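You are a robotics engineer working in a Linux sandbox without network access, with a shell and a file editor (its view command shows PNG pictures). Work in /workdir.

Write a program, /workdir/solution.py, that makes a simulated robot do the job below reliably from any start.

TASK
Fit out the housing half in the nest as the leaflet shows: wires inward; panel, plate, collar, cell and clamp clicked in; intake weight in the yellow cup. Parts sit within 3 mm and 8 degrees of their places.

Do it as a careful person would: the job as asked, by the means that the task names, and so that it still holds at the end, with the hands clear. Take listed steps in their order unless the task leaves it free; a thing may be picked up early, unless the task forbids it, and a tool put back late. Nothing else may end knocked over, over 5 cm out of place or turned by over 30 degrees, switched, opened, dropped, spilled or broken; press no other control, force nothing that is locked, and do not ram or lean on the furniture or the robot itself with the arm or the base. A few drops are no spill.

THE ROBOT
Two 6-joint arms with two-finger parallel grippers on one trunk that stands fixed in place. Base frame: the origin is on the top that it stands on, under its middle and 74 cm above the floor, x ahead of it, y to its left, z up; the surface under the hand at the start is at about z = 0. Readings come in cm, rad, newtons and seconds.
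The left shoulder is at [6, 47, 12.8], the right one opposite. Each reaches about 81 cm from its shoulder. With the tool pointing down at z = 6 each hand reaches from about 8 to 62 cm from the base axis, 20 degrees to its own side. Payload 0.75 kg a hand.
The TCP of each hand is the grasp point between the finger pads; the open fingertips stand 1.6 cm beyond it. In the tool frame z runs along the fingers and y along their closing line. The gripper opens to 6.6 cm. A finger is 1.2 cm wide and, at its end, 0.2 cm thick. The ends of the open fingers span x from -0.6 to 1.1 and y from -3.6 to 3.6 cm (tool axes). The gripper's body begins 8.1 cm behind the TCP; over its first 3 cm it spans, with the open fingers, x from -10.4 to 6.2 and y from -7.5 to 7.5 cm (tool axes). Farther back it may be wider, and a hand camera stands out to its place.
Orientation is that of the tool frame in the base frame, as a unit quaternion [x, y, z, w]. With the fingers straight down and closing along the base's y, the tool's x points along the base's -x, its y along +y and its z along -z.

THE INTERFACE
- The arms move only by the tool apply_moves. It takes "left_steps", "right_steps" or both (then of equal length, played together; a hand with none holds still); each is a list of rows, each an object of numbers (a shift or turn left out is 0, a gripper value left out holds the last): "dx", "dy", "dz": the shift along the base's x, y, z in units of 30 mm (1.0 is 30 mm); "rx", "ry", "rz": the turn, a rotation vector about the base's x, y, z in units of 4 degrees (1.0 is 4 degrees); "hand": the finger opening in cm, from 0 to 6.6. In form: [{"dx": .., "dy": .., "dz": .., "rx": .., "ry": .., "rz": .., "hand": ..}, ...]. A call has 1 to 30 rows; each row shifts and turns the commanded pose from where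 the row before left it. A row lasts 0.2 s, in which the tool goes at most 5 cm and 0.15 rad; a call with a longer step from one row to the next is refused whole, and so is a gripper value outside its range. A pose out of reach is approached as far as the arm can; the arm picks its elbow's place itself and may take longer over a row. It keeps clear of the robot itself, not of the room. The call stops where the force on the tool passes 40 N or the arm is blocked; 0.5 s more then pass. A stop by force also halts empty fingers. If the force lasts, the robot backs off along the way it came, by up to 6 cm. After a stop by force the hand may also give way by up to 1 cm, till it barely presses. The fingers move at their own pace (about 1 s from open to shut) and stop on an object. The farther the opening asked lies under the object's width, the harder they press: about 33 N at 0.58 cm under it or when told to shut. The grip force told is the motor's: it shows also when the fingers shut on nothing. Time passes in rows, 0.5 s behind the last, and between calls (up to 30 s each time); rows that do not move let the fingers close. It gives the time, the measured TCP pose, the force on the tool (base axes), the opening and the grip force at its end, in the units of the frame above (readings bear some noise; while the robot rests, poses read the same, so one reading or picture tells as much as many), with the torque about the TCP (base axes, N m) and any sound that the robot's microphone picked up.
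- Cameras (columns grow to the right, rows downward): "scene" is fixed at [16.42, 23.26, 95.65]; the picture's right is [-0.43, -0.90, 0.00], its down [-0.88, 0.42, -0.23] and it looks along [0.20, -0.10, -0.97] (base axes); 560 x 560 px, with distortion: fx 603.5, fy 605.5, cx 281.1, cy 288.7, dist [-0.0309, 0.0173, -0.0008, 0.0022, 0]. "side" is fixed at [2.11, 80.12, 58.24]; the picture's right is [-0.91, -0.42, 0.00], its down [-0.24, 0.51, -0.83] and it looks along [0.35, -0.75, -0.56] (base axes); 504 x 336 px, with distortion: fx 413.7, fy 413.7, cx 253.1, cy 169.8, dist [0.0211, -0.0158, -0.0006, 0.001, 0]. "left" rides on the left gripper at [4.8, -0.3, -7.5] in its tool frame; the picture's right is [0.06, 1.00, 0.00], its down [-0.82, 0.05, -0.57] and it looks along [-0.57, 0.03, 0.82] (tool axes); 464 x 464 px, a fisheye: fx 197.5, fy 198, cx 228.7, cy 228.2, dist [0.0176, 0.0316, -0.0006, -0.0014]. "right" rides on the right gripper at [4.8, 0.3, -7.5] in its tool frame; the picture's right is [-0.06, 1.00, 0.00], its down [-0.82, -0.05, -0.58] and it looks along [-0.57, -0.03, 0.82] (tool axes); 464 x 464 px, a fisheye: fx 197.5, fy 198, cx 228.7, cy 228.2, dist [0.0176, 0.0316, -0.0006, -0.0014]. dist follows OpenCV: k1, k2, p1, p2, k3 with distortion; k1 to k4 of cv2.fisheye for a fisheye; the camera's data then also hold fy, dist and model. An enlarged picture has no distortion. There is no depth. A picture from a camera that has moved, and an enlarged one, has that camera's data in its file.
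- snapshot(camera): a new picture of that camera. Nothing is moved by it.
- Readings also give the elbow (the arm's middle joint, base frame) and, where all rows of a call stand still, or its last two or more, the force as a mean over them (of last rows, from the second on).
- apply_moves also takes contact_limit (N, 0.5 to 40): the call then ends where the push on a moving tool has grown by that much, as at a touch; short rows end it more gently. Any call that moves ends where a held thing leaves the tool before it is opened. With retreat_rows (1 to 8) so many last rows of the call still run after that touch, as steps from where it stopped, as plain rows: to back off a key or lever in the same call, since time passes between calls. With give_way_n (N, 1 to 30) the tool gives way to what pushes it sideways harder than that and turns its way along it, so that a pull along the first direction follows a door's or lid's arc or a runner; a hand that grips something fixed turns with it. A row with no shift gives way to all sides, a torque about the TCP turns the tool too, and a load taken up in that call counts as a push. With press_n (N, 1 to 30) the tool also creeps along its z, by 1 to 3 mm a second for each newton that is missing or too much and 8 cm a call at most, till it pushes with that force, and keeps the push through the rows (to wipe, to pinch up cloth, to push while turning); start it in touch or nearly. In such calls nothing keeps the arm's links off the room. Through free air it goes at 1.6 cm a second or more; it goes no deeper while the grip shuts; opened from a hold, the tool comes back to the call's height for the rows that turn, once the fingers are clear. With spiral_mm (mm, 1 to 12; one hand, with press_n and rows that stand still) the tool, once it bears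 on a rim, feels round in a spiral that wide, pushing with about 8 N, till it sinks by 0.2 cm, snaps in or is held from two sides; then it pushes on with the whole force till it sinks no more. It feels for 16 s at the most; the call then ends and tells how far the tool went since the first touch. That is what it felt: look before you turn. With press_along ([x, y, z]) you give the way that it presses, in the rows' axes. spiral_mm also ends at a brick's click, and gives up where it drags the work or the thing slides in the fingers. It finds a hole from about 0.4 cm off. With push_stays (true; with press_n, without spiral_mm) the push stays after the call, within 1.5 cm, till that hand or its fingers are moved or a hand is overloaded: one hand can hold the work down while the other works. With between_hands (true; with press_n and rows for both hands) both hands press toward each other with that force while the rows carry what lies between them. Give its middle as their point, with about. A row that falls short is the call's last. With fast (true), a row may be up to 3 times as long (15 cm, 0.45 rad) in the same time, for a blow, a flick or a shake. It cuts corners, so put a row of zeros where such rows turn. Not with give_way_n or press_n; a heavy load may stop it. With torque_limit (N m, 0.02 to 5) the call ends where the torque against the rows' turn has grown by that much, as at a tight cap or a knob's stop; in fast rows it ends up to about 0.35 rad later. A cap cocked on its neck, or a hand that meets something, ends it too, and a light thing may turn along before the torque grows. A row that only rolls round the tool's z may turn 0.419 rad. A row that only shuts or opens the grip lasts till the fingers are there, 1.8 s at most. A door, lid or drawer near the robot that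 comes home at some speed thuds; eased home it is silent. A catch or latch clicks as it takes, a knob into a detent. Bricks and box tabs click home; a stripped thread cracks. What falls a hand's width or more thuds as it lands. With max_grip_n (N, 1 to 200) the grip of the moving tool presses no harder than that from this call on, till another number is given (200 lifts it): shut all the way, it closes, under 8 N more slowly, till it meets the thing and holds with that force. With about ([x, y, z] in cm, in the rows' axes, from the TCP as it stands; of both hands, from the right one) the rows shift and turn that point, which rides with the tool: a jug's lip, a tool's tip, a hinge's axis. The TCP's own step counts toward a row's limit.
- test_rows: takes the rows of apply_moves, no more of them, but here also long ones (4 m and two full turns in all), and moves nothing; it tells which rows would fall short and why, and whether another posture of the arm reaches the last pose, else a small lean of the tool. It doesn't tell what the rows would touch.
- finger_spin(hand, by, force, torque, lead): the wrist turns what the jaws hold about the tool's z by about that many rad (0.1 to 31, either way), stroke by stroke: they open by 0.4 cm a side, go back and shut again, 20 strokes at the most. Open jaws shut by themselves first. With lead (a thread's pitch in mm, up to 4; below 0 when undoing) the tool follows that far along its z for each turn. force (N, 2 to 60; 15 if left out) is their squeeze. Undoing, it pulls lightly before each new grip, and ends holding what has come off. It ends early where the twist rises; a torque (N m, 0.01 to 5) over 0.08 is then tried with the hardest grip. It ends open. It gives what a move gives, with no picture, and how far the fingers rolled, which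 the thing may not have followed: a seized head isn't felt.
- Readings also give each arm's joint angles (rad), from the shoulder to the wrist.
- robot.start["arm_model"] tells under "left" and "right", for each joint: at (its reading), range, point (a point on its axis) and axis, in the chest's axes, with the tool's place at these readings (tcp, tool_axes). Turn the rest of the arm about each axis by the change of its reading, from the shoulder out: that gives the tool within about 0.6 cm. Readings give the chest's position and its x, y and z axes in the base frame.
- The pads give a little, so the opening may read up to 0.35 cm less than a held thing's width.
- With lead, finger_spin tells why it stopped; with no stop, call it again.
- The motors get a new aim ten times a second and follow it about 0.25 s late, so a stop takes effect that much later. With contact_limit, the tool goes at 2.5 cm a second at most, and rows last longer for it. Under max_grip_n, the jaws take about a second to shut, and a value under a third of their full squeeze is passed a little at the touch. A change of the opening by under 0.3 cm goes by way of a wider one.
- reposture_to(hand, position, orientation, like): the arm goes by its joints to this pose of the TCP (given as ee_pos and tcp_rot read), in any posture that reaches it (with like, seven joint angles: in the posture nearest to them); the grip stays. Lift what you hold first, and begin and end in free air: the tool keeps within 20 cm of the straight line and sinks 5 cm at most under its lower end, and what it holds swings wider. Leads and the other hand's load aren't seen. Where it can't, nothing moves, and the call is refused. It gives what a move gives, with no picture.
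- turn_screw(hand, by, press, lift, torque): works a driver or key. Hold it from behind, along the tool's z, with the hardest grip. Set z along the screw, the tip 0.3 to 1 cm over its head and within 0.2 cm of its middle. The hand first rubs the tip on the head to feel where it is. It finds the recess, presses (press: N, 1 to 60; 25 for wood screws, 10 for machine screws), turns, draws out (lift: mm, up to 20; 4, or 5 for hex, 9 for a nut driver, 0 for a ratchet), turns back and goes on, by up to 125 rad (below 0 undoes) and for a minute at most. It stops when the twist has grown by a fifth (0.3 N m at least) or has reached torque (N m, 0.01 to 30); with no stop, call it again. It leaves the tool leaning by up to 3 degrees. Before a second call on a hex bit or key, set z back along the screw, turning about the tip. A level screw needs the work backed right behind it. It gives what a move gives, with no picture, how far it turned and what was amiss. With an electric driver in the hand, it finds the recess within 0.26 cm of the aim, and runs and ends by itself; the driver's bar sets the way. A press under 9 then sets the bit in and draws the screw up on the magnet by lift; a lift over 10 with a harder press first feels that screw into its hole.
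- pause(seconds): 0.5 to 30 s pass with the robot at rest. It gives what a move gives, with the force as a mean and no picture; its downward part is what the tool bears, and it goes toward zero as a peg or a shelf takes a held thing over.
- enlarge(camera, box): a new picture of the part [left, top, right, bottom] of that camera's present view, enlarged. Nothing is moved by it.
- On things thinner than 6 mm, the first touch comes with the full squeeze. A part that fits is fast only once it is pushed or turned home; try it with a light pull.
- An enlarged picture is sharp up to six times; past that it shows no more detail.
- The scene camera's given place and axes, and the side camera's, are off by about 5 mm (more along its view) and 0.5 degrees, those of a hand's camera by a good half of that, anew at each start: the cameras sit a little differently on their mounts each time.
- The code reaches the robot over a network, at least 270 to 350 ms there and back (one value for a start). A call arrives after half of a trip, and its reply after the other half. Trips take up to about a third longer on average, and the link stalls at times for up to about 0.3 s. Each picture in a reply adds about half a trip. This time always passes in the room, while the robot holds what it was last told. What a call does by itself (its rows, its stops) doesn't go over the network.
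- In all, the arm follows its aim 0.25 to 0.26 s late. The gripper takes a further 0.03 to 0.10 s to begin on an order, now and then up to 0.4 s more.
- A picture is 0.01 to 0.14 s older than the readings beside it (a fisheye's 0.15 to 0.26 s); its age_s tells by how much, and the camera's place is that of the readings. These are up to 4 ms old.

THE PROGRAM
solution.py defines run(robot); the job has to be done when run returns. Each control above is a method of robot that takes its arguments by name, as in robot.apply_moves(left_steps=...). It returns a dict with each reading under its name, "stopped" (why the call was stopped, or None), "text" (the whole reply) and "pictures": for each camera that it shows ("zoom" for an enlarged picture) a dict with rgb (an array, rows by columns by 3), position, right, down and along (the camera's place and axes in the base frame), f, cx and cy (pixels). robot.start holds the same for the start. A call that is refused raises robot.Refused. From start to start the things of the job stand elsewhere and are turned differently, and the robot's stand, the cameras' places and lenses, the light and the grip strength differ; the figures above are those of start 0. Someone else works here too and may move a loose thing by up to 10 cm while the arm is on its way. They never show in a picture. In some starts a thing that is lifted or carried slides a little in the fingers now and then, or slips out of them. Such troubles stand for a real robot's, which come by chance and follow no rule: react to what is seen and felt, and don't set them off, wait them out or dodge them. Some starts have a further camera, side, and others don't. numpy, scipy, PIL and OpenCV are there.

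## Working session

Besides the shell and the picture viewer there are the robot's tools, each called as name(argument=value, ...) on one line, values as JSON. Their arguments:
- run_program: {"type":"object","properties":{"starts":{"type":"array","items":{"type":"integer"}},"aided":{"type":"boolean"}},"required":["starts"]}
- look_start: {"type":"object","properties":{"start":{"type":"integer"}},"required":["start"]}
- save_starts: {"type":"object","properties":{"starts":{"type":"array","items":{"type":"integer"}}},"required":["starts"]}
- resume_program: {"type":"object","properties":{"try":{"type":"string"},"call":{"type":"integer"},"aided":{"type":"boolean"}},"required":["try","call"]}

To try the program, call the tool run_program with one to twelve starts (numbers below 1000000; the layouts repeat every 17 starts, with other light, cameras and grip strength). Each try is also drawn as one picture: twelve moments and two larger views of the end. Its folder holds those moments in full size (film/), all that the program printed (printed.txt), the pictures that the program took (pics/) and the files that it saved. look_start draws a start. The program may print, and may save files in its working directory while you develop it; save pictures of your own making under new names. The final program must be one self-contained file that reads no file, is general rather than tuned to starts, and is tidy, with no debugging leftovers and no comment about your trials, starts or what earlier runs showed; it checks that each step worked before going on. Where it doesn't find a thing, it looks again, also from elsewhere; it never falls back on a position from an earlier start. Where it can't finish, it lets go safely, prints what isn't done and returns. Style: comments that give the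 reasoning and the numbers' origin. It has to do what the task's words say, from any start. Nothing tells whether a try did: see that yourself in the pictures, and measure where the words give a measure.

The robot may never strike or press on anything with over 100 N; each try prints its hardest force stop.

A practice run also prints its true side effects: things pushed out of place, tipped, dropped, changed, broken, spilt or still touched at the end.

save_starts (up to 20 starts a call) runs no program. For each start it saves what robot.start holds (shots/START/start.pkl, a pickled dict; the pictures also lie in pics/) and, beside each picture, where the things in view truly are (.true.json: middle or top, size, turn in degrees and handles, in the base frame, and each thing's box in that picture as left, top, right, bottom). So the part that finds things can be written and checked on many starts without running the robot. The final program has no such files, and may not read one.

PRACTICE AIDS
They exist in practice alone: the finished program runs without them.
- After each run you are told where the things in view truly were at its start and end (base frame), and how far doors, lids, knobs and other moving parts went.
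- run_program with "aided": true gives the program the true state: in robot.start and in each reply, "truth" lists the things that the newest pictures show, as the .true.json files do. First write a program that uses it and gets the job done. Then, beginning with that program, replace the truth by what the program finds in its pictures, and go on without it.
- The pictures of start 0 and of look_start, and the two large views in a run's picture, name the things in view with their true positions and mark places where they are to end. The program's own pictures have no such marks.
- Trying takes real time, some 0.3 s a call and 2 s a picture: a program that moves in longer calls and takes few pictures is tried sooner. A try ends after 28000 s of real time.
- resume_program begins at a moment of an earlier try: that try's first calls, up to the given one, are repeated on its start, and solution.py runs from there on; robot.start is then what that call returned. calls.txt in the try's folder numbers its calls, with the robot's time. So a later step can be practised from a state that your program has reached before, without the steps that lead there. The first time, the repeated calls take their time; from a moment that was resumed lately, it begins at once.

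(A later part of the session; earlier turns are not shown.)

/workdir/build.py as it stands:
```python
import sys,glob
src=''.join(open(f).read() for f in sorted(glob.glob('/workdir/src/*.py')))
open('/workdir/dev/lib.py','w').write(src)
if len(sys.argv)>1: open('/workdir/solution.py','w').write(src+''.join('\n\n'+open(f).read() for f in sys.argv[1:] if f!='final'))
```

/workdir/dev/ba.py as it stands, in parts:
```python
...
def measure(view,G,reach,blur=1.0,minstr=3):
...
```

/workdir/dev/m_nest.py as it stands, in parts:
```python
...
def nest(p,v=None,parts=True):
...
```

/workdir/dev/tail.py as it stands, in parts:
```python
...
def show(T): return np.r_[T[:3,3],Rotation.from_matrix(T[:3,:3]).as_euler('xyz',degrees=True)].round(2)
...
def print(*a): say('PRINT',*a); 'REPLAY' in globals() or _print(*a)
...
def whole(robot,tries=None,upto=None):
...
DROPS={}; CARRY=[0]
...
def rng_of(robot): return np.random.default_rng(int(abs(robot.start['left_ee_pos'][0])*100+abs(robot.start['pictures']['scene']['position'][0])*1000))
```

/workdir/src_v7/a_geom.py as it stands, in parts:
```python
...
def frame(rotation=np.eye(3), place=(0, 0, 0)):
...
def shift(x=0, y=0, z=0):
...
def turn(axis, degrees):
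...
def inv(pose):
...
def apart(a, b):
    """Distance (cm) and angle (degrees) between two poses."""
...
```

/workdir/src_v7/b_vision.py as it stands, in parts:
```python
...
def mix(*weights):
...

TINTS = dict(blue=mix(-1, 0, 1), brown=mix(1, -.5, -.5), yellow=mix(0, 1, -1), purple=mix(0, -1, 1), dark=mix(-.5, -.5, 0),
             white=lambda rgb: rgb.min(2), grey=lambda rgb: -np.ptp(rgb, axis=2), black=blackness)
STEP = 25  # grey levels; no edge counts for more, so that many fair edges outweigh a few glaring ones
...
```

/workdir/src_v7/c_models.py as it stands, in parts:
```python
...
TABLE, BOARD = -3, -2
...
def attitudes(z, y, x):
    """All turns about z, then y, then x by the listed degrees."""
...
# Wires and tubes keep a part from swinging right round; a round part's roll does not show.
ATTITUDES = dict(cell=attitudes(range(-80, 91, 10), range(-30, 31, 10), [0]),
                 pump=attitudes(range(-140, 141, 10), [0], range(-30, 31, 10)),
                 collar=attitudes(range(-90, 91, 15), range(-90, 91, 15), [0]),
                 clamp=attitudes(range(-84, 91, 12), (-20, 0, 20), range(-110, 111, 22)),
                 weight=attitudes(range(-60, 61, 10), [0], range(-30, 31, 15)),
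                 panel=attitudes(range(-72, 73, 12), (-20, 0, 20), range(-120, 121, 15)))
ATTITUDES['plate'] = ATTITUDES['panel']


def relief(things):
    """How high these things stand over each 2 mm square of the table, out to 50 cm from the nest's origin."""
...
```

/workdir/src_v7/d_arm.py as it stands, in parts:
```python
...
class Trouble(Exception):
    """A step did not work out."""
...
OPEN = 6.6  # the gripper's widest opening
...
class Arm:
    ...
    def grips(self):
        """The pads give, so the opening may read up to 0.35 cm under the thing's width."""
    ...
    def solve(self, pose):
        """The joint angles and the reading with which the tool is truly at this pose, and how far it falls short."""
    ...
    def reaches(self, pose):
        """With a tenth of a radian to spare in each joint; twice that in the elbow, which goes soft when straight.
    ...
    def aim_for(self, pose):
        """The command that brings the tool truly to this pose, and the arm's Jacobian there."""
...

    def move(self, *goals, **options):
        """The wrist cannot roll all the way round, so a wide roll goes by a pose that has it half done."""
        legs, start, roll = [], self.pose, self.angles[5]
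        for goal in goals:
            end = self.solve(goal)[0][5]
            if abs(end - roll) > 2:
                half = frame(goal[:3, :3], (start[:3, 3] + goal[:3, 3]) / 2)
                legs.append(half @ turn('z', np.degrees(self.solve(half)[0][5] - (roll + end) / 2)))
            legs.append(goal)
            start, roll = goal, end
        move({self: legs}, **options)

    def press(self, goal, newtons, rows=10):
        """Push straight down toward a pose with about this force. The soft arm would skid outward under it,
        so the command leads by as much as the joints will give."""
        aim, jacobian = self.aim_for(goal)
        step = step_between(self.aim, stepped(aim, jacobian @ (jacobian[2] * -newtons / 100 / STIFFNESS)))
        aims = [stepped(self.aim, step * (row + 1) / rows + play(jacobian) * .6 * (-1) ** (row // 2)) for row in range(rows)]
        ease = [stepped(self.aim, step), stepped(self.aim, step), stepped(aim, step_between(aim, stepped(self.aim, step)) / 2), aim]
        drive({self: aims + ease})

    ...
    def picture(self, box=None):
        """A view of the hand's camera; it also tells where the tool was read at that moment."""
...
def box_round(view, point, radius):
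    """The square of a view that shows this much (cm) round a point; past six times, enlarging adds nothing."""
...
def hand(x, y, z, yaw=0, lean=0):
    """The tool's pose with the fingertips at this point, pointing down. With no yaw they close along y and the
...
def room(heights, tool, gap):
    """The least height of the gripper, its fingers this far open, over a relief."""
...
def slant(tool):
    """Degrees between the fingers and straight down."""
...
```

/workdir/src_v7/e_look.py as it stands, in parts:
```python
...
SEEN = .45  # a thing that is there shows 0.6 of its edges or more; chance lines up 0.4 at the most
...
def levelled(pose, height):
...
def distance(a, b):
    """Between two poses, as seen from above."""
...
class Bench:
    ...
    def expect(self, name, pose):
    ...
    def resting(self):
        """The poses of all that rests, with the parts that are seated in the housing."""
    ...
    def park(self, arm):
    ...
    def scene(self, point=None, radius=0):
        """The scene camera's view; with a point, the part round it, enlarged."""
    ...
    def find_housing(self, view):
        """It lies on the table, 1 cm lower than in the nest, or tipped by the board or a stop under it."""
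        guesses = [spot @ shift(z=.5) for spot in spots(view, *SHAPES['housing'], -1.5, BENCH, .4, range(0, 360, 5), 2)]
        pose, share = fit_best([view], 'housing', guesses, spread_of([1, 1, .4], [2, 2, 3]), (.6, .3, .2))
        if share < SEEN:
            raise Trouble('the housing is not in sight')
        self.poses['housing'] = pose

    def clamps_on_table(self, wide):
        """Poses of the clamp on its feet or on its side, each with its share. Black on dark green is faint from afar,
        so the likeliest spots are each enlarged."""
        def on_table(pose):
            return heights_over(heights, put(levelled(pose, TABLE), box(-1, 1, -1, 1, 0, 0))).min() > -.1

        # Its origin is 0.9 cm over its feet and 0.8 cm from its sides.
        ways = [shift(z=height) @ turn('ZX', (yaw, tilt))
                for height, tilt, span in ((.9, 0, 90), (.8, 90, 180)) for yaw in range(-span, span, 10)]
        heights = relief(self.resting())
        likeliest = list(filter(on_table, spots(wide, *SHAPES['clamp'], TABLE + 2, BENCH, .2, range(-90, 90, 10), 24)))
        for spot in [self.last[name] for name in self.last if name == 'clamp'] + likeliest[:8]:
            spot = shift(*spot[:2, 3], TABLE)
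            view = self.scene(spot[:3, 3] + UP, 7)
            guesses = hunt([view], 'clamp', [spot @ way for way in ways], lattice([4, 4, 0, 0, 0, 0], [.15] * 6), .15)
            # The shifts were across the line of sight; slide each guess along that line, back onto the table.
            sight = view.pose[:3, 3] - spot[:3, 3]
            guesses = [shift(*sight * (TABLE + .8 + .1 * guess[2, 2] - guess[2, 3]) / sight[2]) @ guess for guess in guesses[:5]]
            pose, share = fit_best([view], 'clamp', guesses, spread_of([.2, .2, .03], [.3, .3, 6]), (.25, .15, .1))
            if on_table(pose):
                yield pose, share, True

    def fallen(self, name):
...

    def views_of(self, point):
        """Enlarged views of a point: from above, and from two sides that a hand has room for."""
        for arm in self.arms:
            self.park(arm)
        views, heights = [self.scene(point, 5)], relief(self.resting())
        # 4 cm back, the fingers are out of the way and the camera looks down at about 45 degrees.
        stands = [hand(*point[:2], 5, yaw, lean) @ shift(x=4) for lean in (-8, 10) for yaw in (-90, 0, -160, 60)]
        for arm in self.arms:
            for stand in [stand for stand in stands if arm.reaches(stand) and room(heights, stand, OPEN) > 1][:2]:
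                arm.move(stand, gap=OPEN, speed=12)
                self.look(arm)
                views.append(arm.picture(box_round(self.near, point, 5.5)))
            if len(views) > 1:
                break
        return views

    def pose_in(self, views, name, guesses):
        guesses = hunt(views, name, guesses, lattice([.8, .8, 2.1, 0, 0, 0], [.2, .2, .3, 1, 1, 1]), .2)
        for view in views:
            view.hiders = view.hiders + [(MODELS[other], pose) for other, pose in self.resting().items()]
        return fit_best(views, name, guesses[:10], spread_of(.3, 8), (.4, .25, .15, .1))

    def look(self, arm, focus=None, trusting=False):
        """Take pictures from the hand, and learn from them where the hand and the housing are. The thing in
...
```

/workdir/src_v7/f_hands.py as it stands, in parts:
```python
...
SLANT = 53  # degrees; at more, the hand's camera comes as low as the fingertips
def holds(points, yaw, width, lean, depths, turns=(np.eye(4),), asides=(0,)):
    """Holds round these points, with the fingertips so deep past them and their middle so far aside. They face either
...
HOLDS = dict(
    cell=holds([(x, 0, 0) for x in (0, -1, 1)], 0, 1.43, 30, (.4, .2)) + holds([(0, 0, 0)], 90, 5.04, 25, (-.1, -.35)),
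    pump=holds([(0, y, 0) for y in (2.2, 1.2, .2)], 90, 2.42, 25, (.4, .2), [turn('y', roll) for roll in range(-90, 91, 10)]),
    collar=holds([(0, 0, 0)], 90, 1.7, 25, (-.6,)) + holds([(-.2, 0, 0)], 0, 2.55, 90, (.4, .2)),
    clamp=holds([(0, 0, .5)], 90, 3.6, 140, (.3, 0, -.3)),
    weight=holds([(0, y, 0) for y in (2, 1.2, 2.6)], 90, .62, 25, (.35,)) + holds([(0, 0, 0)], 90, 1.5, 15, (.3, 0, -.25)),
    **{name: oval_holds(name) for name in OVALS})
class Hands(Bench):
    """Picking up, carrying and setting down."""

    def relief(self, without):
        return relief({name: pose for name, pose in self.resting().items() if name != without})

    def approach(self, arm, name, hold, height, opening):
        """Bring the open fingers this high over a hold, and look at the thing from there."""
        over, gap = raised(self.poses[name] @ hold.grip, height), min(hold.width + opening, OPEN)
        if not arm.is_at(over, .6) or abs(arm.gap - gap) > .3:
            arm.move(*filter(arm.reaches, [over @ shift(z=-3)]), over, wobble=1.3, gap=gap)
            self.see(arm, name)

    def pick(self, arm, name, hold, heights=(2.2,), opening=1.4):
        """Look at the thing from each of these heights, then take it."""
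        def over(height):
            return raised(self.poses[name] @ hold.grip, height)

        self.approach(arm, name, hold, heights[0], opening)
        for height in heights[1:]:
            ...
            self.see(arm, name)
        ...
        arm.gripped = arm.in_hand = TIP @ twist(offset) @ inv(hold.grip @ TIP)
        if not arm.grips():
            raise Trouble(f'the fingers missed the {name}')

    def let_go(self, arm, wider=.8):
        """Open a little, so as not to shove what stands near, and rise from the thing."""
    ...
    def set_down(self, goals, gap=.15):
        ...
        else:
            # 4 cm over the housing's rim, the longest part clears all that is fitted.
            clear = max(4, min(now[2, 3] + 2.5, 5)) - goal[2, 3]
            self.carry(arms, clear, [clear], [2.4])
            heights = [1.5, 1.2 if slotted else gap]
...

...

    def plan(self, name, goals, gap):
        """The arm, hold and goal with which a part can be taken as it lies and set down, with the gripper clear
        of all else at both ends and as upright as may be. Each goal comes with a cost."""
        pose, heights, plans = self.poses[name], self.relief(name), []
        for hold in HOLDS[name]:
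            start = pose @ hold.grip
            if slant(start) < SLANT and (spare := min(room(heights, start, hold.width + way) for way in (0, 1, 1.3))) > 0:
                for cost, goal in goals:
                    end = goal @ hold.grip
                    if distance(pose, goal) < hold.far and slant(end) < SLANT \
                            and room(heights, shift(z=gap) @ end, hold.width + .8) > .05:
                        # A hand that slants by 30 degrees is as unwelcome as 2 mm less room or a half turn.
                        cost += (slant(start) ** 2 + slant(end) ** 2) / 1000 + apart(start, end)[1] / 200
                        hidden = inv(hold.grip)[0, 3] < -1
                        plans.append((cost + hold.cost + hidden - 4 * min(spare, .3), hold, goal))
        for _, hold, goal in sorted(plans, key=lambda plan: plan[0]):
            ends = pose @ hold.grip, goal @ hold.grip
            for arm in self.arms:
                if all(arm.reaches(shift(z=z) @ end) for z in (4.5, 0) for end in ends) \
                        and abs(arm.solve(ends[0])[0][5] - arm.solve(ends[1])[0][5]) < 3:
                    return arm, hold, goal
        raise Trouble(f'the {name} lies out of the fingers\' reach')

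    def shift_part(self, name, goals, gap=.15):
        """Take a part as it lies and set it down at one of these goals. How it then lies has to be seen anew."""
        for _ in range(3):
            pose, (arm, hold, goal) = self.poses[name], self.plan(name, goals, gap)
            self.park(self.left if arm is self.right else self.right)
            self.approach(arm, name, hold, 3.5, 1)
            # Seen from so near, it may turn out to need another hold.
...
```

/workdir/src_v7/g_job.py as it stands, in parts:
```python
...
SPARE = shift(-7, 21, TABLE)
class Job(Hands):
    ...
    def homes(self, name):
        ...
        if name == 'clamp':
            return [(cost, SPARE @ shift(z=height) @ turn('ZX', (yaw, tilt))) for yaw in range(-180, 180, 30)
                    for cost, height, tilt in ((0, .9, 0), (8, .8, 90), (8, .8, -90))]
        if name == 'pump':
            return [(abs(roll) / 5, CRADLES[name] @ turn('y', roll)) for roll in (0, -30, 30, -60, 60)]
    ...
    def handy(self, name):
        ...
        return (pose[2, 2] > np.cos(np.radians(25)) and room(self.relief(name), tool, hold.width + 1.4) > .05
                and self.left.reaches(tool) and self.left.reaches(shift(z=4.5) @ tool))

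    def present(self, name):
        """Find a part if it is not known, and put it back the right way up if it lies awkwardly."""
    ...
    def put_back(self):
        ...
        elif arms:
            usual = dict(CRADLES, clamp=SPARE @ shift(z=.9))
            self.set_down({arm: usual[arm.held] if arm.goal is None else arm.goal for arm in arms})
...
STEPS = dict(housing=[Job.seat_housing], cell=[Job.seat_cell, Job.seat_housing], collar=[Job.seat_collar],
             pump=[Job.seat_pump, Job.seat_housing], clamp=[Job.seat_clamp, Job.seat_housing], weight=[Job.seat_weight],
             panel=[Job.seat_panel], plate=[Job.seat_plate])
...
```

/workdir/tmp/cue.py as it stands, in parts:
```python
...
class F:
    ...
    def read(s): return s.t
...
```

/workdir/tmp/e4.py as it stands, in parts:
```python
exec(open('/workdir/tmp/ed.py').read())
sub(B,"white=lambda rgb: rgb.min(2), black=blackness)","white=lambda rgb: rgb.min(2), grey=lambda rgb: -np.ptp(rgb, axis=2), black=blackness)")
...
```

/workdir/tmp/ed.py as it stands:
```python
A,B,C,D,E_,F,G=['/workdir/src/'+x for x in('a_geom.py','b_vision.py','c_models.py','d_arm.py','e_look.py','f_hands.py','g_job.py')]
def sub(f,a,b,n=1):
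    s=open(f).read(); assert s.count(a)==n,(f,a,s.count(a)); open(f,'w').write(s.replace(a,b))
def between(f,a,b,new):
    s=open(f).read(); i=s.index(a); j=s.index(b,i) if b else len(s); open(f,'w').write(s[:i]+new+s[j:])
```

```bash
cd /workdir; cat > tmp/e1.py <<'E'
exec(open('/workdir/tmp/ed.py').read())
# D
sub(B,"""TINTS = dict(blue=mix(-1, 0, 1), brown=mix(1, -.5, -.5), yellow=mix(0, 1, -1), purple=mix(0, -1, 1), dark=mix(-.5, -.5, 0),
             white=lambda rgb: rgb.min(2), grey=lambda rgb: -np.ptp(rgb, axis=2), black=blackness)""",
"""TINTS = dict(blue=mix(-1, 0, 1), brown=mix(1, -.5, -.5), yellow=mix(0, 1, -1), dark=mix(-.5, -.5, 0), black=blackness,
             white=lambda rgb: rgb.min(2), grey=lambda rgb: -np.ptp(rgb, axis=2),
             purple=lambda rgb: np.maximum(rgb[..., 2] - rgb[..., 1], 0))""")
# A
sub(C,"""ATTITUDES = dict(cell=""","""ATTITUDES = dict(housing=attitudes((-4, 0, 4), range(-15, 16, 5), range(-15, 16, 5)),
                 cell=""")
sub(C,"clamp=attitudes(range(-84, 91, 12), (-20, 0, 20), range(-110, 111, 22)),","clamp=attitudes(range(-84, 91, 12), (-20, 0, 20), np.arange(-180, 180, 22.5)),")
sub(E_,'''        """It lies on the table, 1 cm lower than in the nest, or tipped by the board or a stop under it."""
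''','''        """It lies on the table, 1 cm lower than in the nest. After a fall it may be tipped by the board or a stop
        under it, and that takes slanting views to measure."""
''')
sub(E_,"""        if share < SEEN:
            raise Trouble('the housing is not in sight')
""","""        if share < SEEN or 'housing' in self.last:
            middle = shift(-4, 1.5)
            spot = levelled(pose @ middle if share > SEEN else guesses[0] @ middle, 0)
            views = self.views_of(spot[:3, 3], 13)
            pose, share = self.pose_in(views, 'housing', [spot @ way @ inv(middle) for way in ATTITUDES['housing']])
        if share < SEEN:
            raise Trouble('the housing is not in sight')
""")
between(E_,"    def views_of(","    def pose_in(",'''    def views_of(self, point, radius=5.5):
        """Enlarged views of what is so near a point: from above, and from two sides that a hand has room for."""
        for arm in self.arms:
            self.park(arm)
        views, heights = [self.scene(point, radius)], relief(self.resting())
        # So far up and back, the fingers are out of the way and the camera looks down at about 45 degrees.
        stands = [hand(*point[:2], 2 + .55 * radius, yaw, lean) @ shift(x=1.5 + .45 * radius)
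                  for lean in (-8, 10, 30) for yaw in (-90, 0, -160, 60, -45)]
        for arm in self.arms:
            for stand in stands:
                if len(views) < 3 and arm.reaches(stand) and room(heights, stand, OPEN) > 1 and arm.clears(stand):
                    arm.move(stand, gap=OPEN, speed=12)
                    self.look(arm)
                    views.append(arm.picture(box_round(self.near, point, radius)))
            if len(views) > 1:
                break
        return views

''')
# B
sub(E_,"""            if on_table(pose):
                yield pose, share, True
""","""            if on_table(pose) and 'clamp' not in self.last:
                yield pose, share, True
            elif on_table(pose) and share > SEEN:
                # After a fall it may be on its back, which looks the same from above.
                spot = levelled(pose, TABLE)
                guesses = [spot @ turn('z', yaw) @ way for way in CLAMP_RESTS for yaw in (-6, 0, 6)]
                yield *self.pose_in(self.views_of(pose[:3, 3]), 'clamp', guesses), False
""")
sub(E_,"""        # Its origin is 0.9 cm over its feet and 0.8 cm from its sides.
        ways = [shift(z=height) @ turn('ZX', (yaw, tilt))
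                for height, tilt, span in ((.9, 0, 90), (.8, 90, 180)) for yaw in range(-span, span, 10)]
""","""        ways = [turn('z', yaw) @ way for way in CLAMP_RESTS[:3] for yaw in range(-90, 90, 10)]
""")
sub(C,"""ATTITUDES['plate'] = ATTITUDES['panel']
""","""ATTITUDES['plate'] = ATTITUDES['panel']
# The clamp on level ground: on its feet, on either side and on its back.
CLAMP_RESTS = [shift(z=height) @ turn('x', tilt) for height, tilt in ((.9, 0), (.8, 90), (.8, -90), (1.6, 180))]
""")
sub(G,"""            return [(cost, SPARE @ shift(z=height) @ turn('ZX', (yaw, tilt))) for yaw in range(-180, 180, 30)
                    for cost, height, tilt in ((0, .9, 0), (8, .8, 90), (8, .8, -90))]
""","""            return [(cost, SPARE @ turn('z', yaw) @ way) for yaw in range(-180, 180, 30) for cost, way in zip((0, 8, 8, 16), CLAMP_RESTS)]
""")
sub(G,"clamp=SPARE @ shift(z=.9))","clamp=SPARE @ CLAMP_RESTS[0])")
sub(G,"and self.left.reaches(tool) and self.left.reaches(shift(z=4.5) @ tool))","and self.left.reaches(tool) and self.left.reaches(shift(z=4.5) @ tool) and (name != 'clamp' or self.left.clears(tool)))")
between(D,"    def move(self, *goals","    def press(",'''    def legs(self, goals):
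        """The wrist cannot roll all the way round, so a wide roll goes by a pose that has it half done."""
        start, roll = self.pose, self.angles[5]
        for goal in goals:
            end = self.solve(goal)[0][5]
            if abs(end - roll) > 2:
                half = frame(goal[:3, :3], (start[:3, 3] + goal[:3, 3]) / 2)
                yield half @ turn('z', np.degrees(self.solve(half)[0][5] - (roll + end) / 2))
            yield goal
            start, roll = goal, end

    def clears(self, pose):
        """Whether the arm keeps clear of the robot's own body on its way down to this pose, and 1.2 cm round it."""
        goals = [shift(*aside) @ pose for aside in ((0, 0, 8), (1.2, 0, 0), (0, 1.2, 0), (-1.2, 0, 0), (0, -1.2, 0))]
        rows = self.rows([self.aim_for(goal)[0] for goal in self.legs(goals)], None)
        return "robot's body" not in self.robot.test_rows(**{self.side + '_steps': rows})['text']

    def move(self, *goals, **options):
        move({self: list(self.legs(goals))}, **options)

''')
sub(F,"    clamp=holds([(0, 0, .5)], 90, 3.6, 140, (.3, 0, -.3)),","    clamp=holds([(0, 0, .5)], 90, 3.6, 180, (.3, 0, -.3)) + holds([(x, 0, .9) for x in (1.2, -1.2)], 0, 1.6, 50, (.4,)),")
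sub(F,"holds([(0, y, 0) for y in (2, 1.2, 2.6)], 90, .62, 25, (.35,)) + holds([(0, 0, 0)], 90, 1.5, 15, (.3, 0, -.25)),","holds([(0, y, 0) for y in (2, 1.2, 2.6, 3.2, 3.8)], 90, .62, 25, (.35,)) + holds([(0, 0, 0)], 90, 1.5, 15, (.3, .1)),")
E
python3 tmp/e1.py; ./PL 036_start120 weight 150 999 1500 | tail -40 | cut -c1-1500
```

```text
407 seat_weight the fingers missed the weight
408 fingers left 0 -> 0.0 tip [-5.8 -14.0 -0.6 -0.1 0.3 89.8]
409 fingers left 2.3 -> 2.3 tip [-5.8 -14.0 -0.6 -0.1 0.3 89.8]
414 weight 0.99/87 [-5.7 -14.4 -1.2 0. 0. 0.4] n0.96
414 plan weight [-5.7 -14.4 -1.2 0. 0. 0.4]
414 plan left 1.5 tip [0. 0.3 0.2] slant 0 0 goal [-6. -14. -1. 0. 0. 0.]
418 weight 1.00/84 [-5.7 -14.3 -1.2 -0. 0. 0.7] n0.98
421 weight 1.00/86 [-5.7 -14.3 -1.2 0. 0. 0.6] n0.97
424 weight 1.00/87 [-5.7 -14.3 -1.2 -0. 0. 0.6] n0.97
426 fingers left 0 -> 1.2 tip [-5.7 -14.0 -1.1 0.0 0.2 90.8]
430 weight 0.90/47 [-6.0 -14.1 0.3 -0.0 -0.3 0.1] n0.97
433 fingers left 2.3 -> 2.2 tip [-6.0 -13.7 -0.9 0.1 0.1 89.9]
436 weight 1.00/87 [-5.8 -14.3 -1.2 0. 0. -0.2] n0.99
436 plan weight [-5.8 -14.3 -1.2 0. 0. -0.2]
436 plan left 1.5 tip [0. 0.3 0.2] slant 0 0 goal [-6. -14. -1. 0. 0. 0.]
439 weight 1.00/87 [-5.8 -14.3 -1.2 -0. 0. -0.3] n0.94
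442 fingers left 0 -> 0.0 tip [-5.8 -14.1 -0.6 -0.0 0.1 89.8]
442 seat_weight the fingers missed the weight
443 fingers left 0 -> 0.0 tip [-5.8 -14.1 -0.6 -0.2 0.1 89.8]
444 fingers left 2.3 -> 2.2 tip [-5.9 -14.0 -0.9 -0.1 0.1 89.8]
449 weight 1.00/87 [-5.8 -14.4 -1.2 0. 0. -0.3] n0.96
449 plan weight [-5.8 -14.4 -1.2 0. 0. -0.3]
449 plan left 1.5 tip [0. 0.3 0.2] slant 0 0 goal [-6. -14. -1. 0. 0. 0.]
453 weight 1.00/85 [-5.8 -14.3 -1.2 -0. 0. -0.1] n0.97
456 weight 1.00/87 [-5.8 -14.3 -1.2 0. 0. -0.2] n0.98
459 weight 1.00/86 [-5.8 -14.3 -1.2 -0. 0. -0.0] n0.93
461 fingers left 0 -> 0.0 tip [-5.8 -14.1 -0.5 -0.2 0.5 89.8]
461 seat_weight the fingers missed the weight
462 fingers left 0 -> 0.0 tip [-5.8 -14.1 -0.5 -0.2 0.5 89.8]
463 fingers left 2.3 -> 2.3 tip [-5.9 -13.9 -0.5 -0.1 0.1 89.8]
468 weight 1.00/87 [-5.8 -14.4 -1.2 0. 0. -0.3] n0.97
468 plan weight [-5.8 -14.4 -1.2 0. 0. -0.3]
468 plan left 1.5 tip [0. 0.3 0.2] slant 0 0 goal [-6. -14. -1. 0. 0. 0.]
472 weight 1.00/83 [-5.8 -14.3 -1.2 0. 0. -0.0] n0.98
475 weight 1.00/86 [-5.8 -14.3 -1.2 -0. 0. -0.1] n0.96
477 fingers left 0 -> 0.0 tip [-5.8 -14.1 -0.6 -0.0 0.1 89.7]
477 seat_weight the fingers missed the weight
478 fingers left 2.3 -> 2.2 tip [-5.8 -14.1 -0.6 -0.0 0.1 89.7]
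481 Not done: weight
weight 150:[5.2 -13.6 -1.3] 180 t0 154:[5.2 -13.7 -1.3] 179 t0 156:[5.4 -12.7 -0.1] 181 t31 157:[-5.6 -12.9 -0.9] 182 t28 162:[-5.9 -13.4 -1.1] 181 t14 167:[-5.9 -13.7 -1.2] 181 t5 168:[-5.8 -13.7 -1.2] 181 t7 169:[-5.8 -13.6 -1.2] 181 t6 170:[-5.8 -13.8 -1.3] 181 t0 171:[-5.8 -13.7 -1.3] 181 t0 177:[-5.8 -13.8 -1.3] 181 t0 235:[-5.8 -13.7 -1.3] 181 t0 244:[-5.8 -13.6 -1.3] 182 t0 261:[-6.0 -13.6 -1.3] 182 t0 262:[-6.0 -13.7 2.8] 180 t40 263:[-3.8 -13.4 1.1] 199 t27 266:[-3.8 -13.5 0.1] 200 t15 268:[-3.8 -13.5 0.1] 200 t16 269:[-3.6 -13.6 -1.2] 201 t3 271:[-3.8 -13.4 -0.9] 201 t9 272:[-3.6 -13.7 -1.2] 201 t7 301:[-3.5 -13.7 -1.3] 200 t13 302:[-3.5 -13.7 -1.3] 200 t12 303:[-3.6 -13.7 -1.3] 200 t4 332:[-3.5 -13.7 -1.3] 200 t11 334:[-3.6 -13.7 -1.3] 200 t4 363:[-3.6 -13.8 -1.2] 200 t3 364:[-3.7 -13.9 2.9] 200 t1 365:[-5.9 -13.9 1.0] 180 t14 368:[-6.1 -13.6 0.1] 179 t11 371:[-6.1 -13.6 -1.0] 180 t0 372:[-5.9 -13.9 -1.3] 179 t4 388:[-5.8 -13.9 -1.3] 180 t12 389:[-5.8 -13.9 -1.3] 180 t11 390:[-5.8 -13.9 -1.2] 180 t5 407:[-5.7 -13.9 -1.3] 180 t12 409:[-5.8 -13.9 -1.2] 181 t5 426:[-5.7 -13.9 -1.3] 181 t4 427:[-5.8 -13.8 -0.6] 181 t5 428:[-6.0 -13.7 0.3] 180 t4 431:[-6.1 -13.6 -1.2] 180 t4 432:[-6.0 -13.7 -1.2] 180 t4 433:[-5.9 -13.9 -1.2] 180 t5 442:[-5.8 -13.9 -1.3] 180 t16 443:[-5.7 -13.9 -1.3] 180 t16 444:[-5.8 -13.9 -1.2] 180 t4 461:[-5.7 -13.9 -1.3] 180 t16 463:[-5.8 -13.9 -1.2] 180 t5 477:[-5.7 -13.9 -1.3] 180 t11 478:[-5.8 -13.9 -1.2] 180 t5
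```

```bash
cd /workdir; cat > tmp/e2.py <<'E'
exec(open('/workdir/tmp/ed.py').read())
sub(F,"""            # 4 cm over the housing's rim, the longest part clears all that is fitted.
            clear = max(4, min(now[2, 3] + 2.5, 5)) - goal[2, 3]
""","""            # 4 cm over the housing's rim, the longest part clears all that is fitted. The weight just clears the rim,
            # for its tube would lift the housing.
            clear = np.clip(now[2, 3] + 2.5, 1.3 if arm.held == 'weight' else 4, 5) - goal[2, 3]
""")
sub(F,'''    """Picking up, carrying and setting down."""
''','''    """Picking up, carrying and setting down."""

    def __init__(self, robot):
        super().__init__(robot)
        self.missed = Counter()  # how often each kind of hold has come up empty
''')
sub(F,"""        if not arm.grips():
            raise Trouble(f'the fingers missed the {name}')
""","""        if not arm.grips():
            self.missed[name, hold.width, hold.cost] += 1
            raise Trouble(f'the fingers missed the {name}')
""")
between(F,"    def plan(self","    def shift_part(",'''    def plan(self, name, goals, gap):
        """The arm, hold and goal with which a part can be taken as it lies and set down, with the gripper clear
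        of all else at both ends and as upright as may be. Each goal comes with a cost."""
        pose, heights, plans = self.poses[name], self.relief(name), []
        for hold in HOLDS[name]:
            start = pose @ hold.grip
            if slant(start) < SLANT and (spare := min(room(heights, start, hold.width + way) for way in (0, 1, 1.3))) > 0:
                hidden = inv(hold.grip)[0, 3] < -1  # the fingers would be between the camera and the part
                demerit = hold.cost + 2 * self.missed[name, hold.width, hold.cost] + hidden - 4 * min(spare, .3)
                for cost, goal in goals:
                    end = goal @ hold.grip
                    if distance(pose, goal) < hold.far and slant(end) < SLANT \\
                            and room(heights, shift(z=gap) @ end, hold.width + .8) > .05:
                        # A hand that slants by 30 degrees is as unwelcome as 2 mm less room or a half turn.
                        cost += (slant(start) ** 2 + slant(end) ** 2) / 1000 + apart(start, end)[1] / 200
                        plans.append((cost + demerit, hold, goal))
        barred = set()
        for _, hold, goal in sorted(plans, key=lambda plan: plan[0]):
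            ends = pose @ hold.grip, goal @ hold.grip
            for arm in self.arms:
                if (arm, id(hold)) not in barred and all(arm.reaches(shift(z=z) @ end) for z in (4.5, 0) for end in ends) \\
                        and abs(arm.solve(ends[0])[0][5] - arm.solve(ends[1])[0][5]) < 3:
                    # Only the clamp, having no wires, can get near the robot's body.
                    if name != 'clamp' or arm.clears(ends[0]):
                        return arm, hold, goal
                    barred.add((arm, id(hold)))
        raise Trouble(f'the {name} lies out of the fingers\\' reach')

''')
E
python3 tmp/e2.py; grep -n "SPARE" src/*.py; ./PL 036_start122 clamp 150 999 600 | tail -22 | cut -c1-600
```

```text
src/g_job.py:5:SPARE = shift(-7, 21, TABLE)
src/g_job.py:33:            return [(cost, SPARE @ turn('z', yaw) @ way) for yaw in range(-180, 180, 30) for cost, way in zip((0, 8, 8, 16), CLAMP_RESTS)]
src/g_job.py:246:            usual = dict(CRADLES, clamp=SPARE @ CLAMP_RESTS[0])
153 clamp 1.00/286 [-20.4 15.1 -2.1 0.0 -0.0 -16.9] n0.90
156 clamp 0.00/0 [-20.4 15.1 -2.1 0.0 -0. -16.9] n0.70
156 clamp 0.00/0 [-20.4 15.1 -2.1 0.0 -0. -16.9] n0.70
156 seat_clamp the clamp is not where it should be
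168 clamp 0.99/249 [-20.2 24.6 -2.1 -0.0 -0. -56.8] n0.83
169 seat_clamp a pose is out of reach
176 clamp 1.00/256 [-20.2 24.5 -2.1 -0.0 -0.0 -56.6] n0.83
179 clamp 1.00/254 [-20.2 24.5 -2.1 -0.0 0.0 -56.6] n0.00
180 seat_clamp a pose is out of reach
191 clamp 1.00/255 [-20.2 24.6 -2.1 0.0 -0.0 -56.7] n0.83
192 seat_clamp a pose is out of reach
199 clamp 0.99/284 [-20.2 24.5 -2.1 0.0 -0. -56.6] n0.75
200 seat_clamp a pose is out of reach
207 clamp 0.99/288 [-20.2 24.4 -2.1 0.0 -0.0 -56.6] n0.71
208 seat_clamp a pose is out of reach
215 clamp 1.00/290 [-20.1 24.4 -2.1 0.0 -0. -56.5] n0.75
216 seat_clamp a pose is out of reach
218 Not done: clamp, weight
clamp 150:[-20.6 15.1 -1.7] -17 t0 154:[-20.4 24.7 -1.7] -57 t0
```

```bash
cd /workdir; cat > tmp/main.py <<'E'
def main(robot):
    global ORDER
    r=rng_of(robot)
    DROPS['housing']=[r.uniform(2,28)]; DROPS['clamp']=[r.uniform(2,30)]
    def misplace(j):
        if j.again: return
        j.present('clamp'); old=j.poses['clamp']; a=np.radians(r.uniform(120,200))
        j.shift_part('clamp',[(abs(d-10)+.01*abs(y-y0),shift(d*np.cos(a),d*np.sin(a))@levelled(old,-2.1)@turn('z',y)) for y0 in [r.uniform(-60,60)] for d in(10,8,6,4) for y in range(-90,91,30)])
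        print('MOVED',show(j.last['clamp']).round()); j.expect('clamp',old); j.last.pop('clamp')
    STEPS['clamp']=[misplace]+STEPS['clamp']
    ORDER=('housing','clamp'); whole(robot,upto='clamp')
E
python3 build.py dev/tail.py tmp/main.py; python3 -c "import solution"
```

```text
(no output)
```

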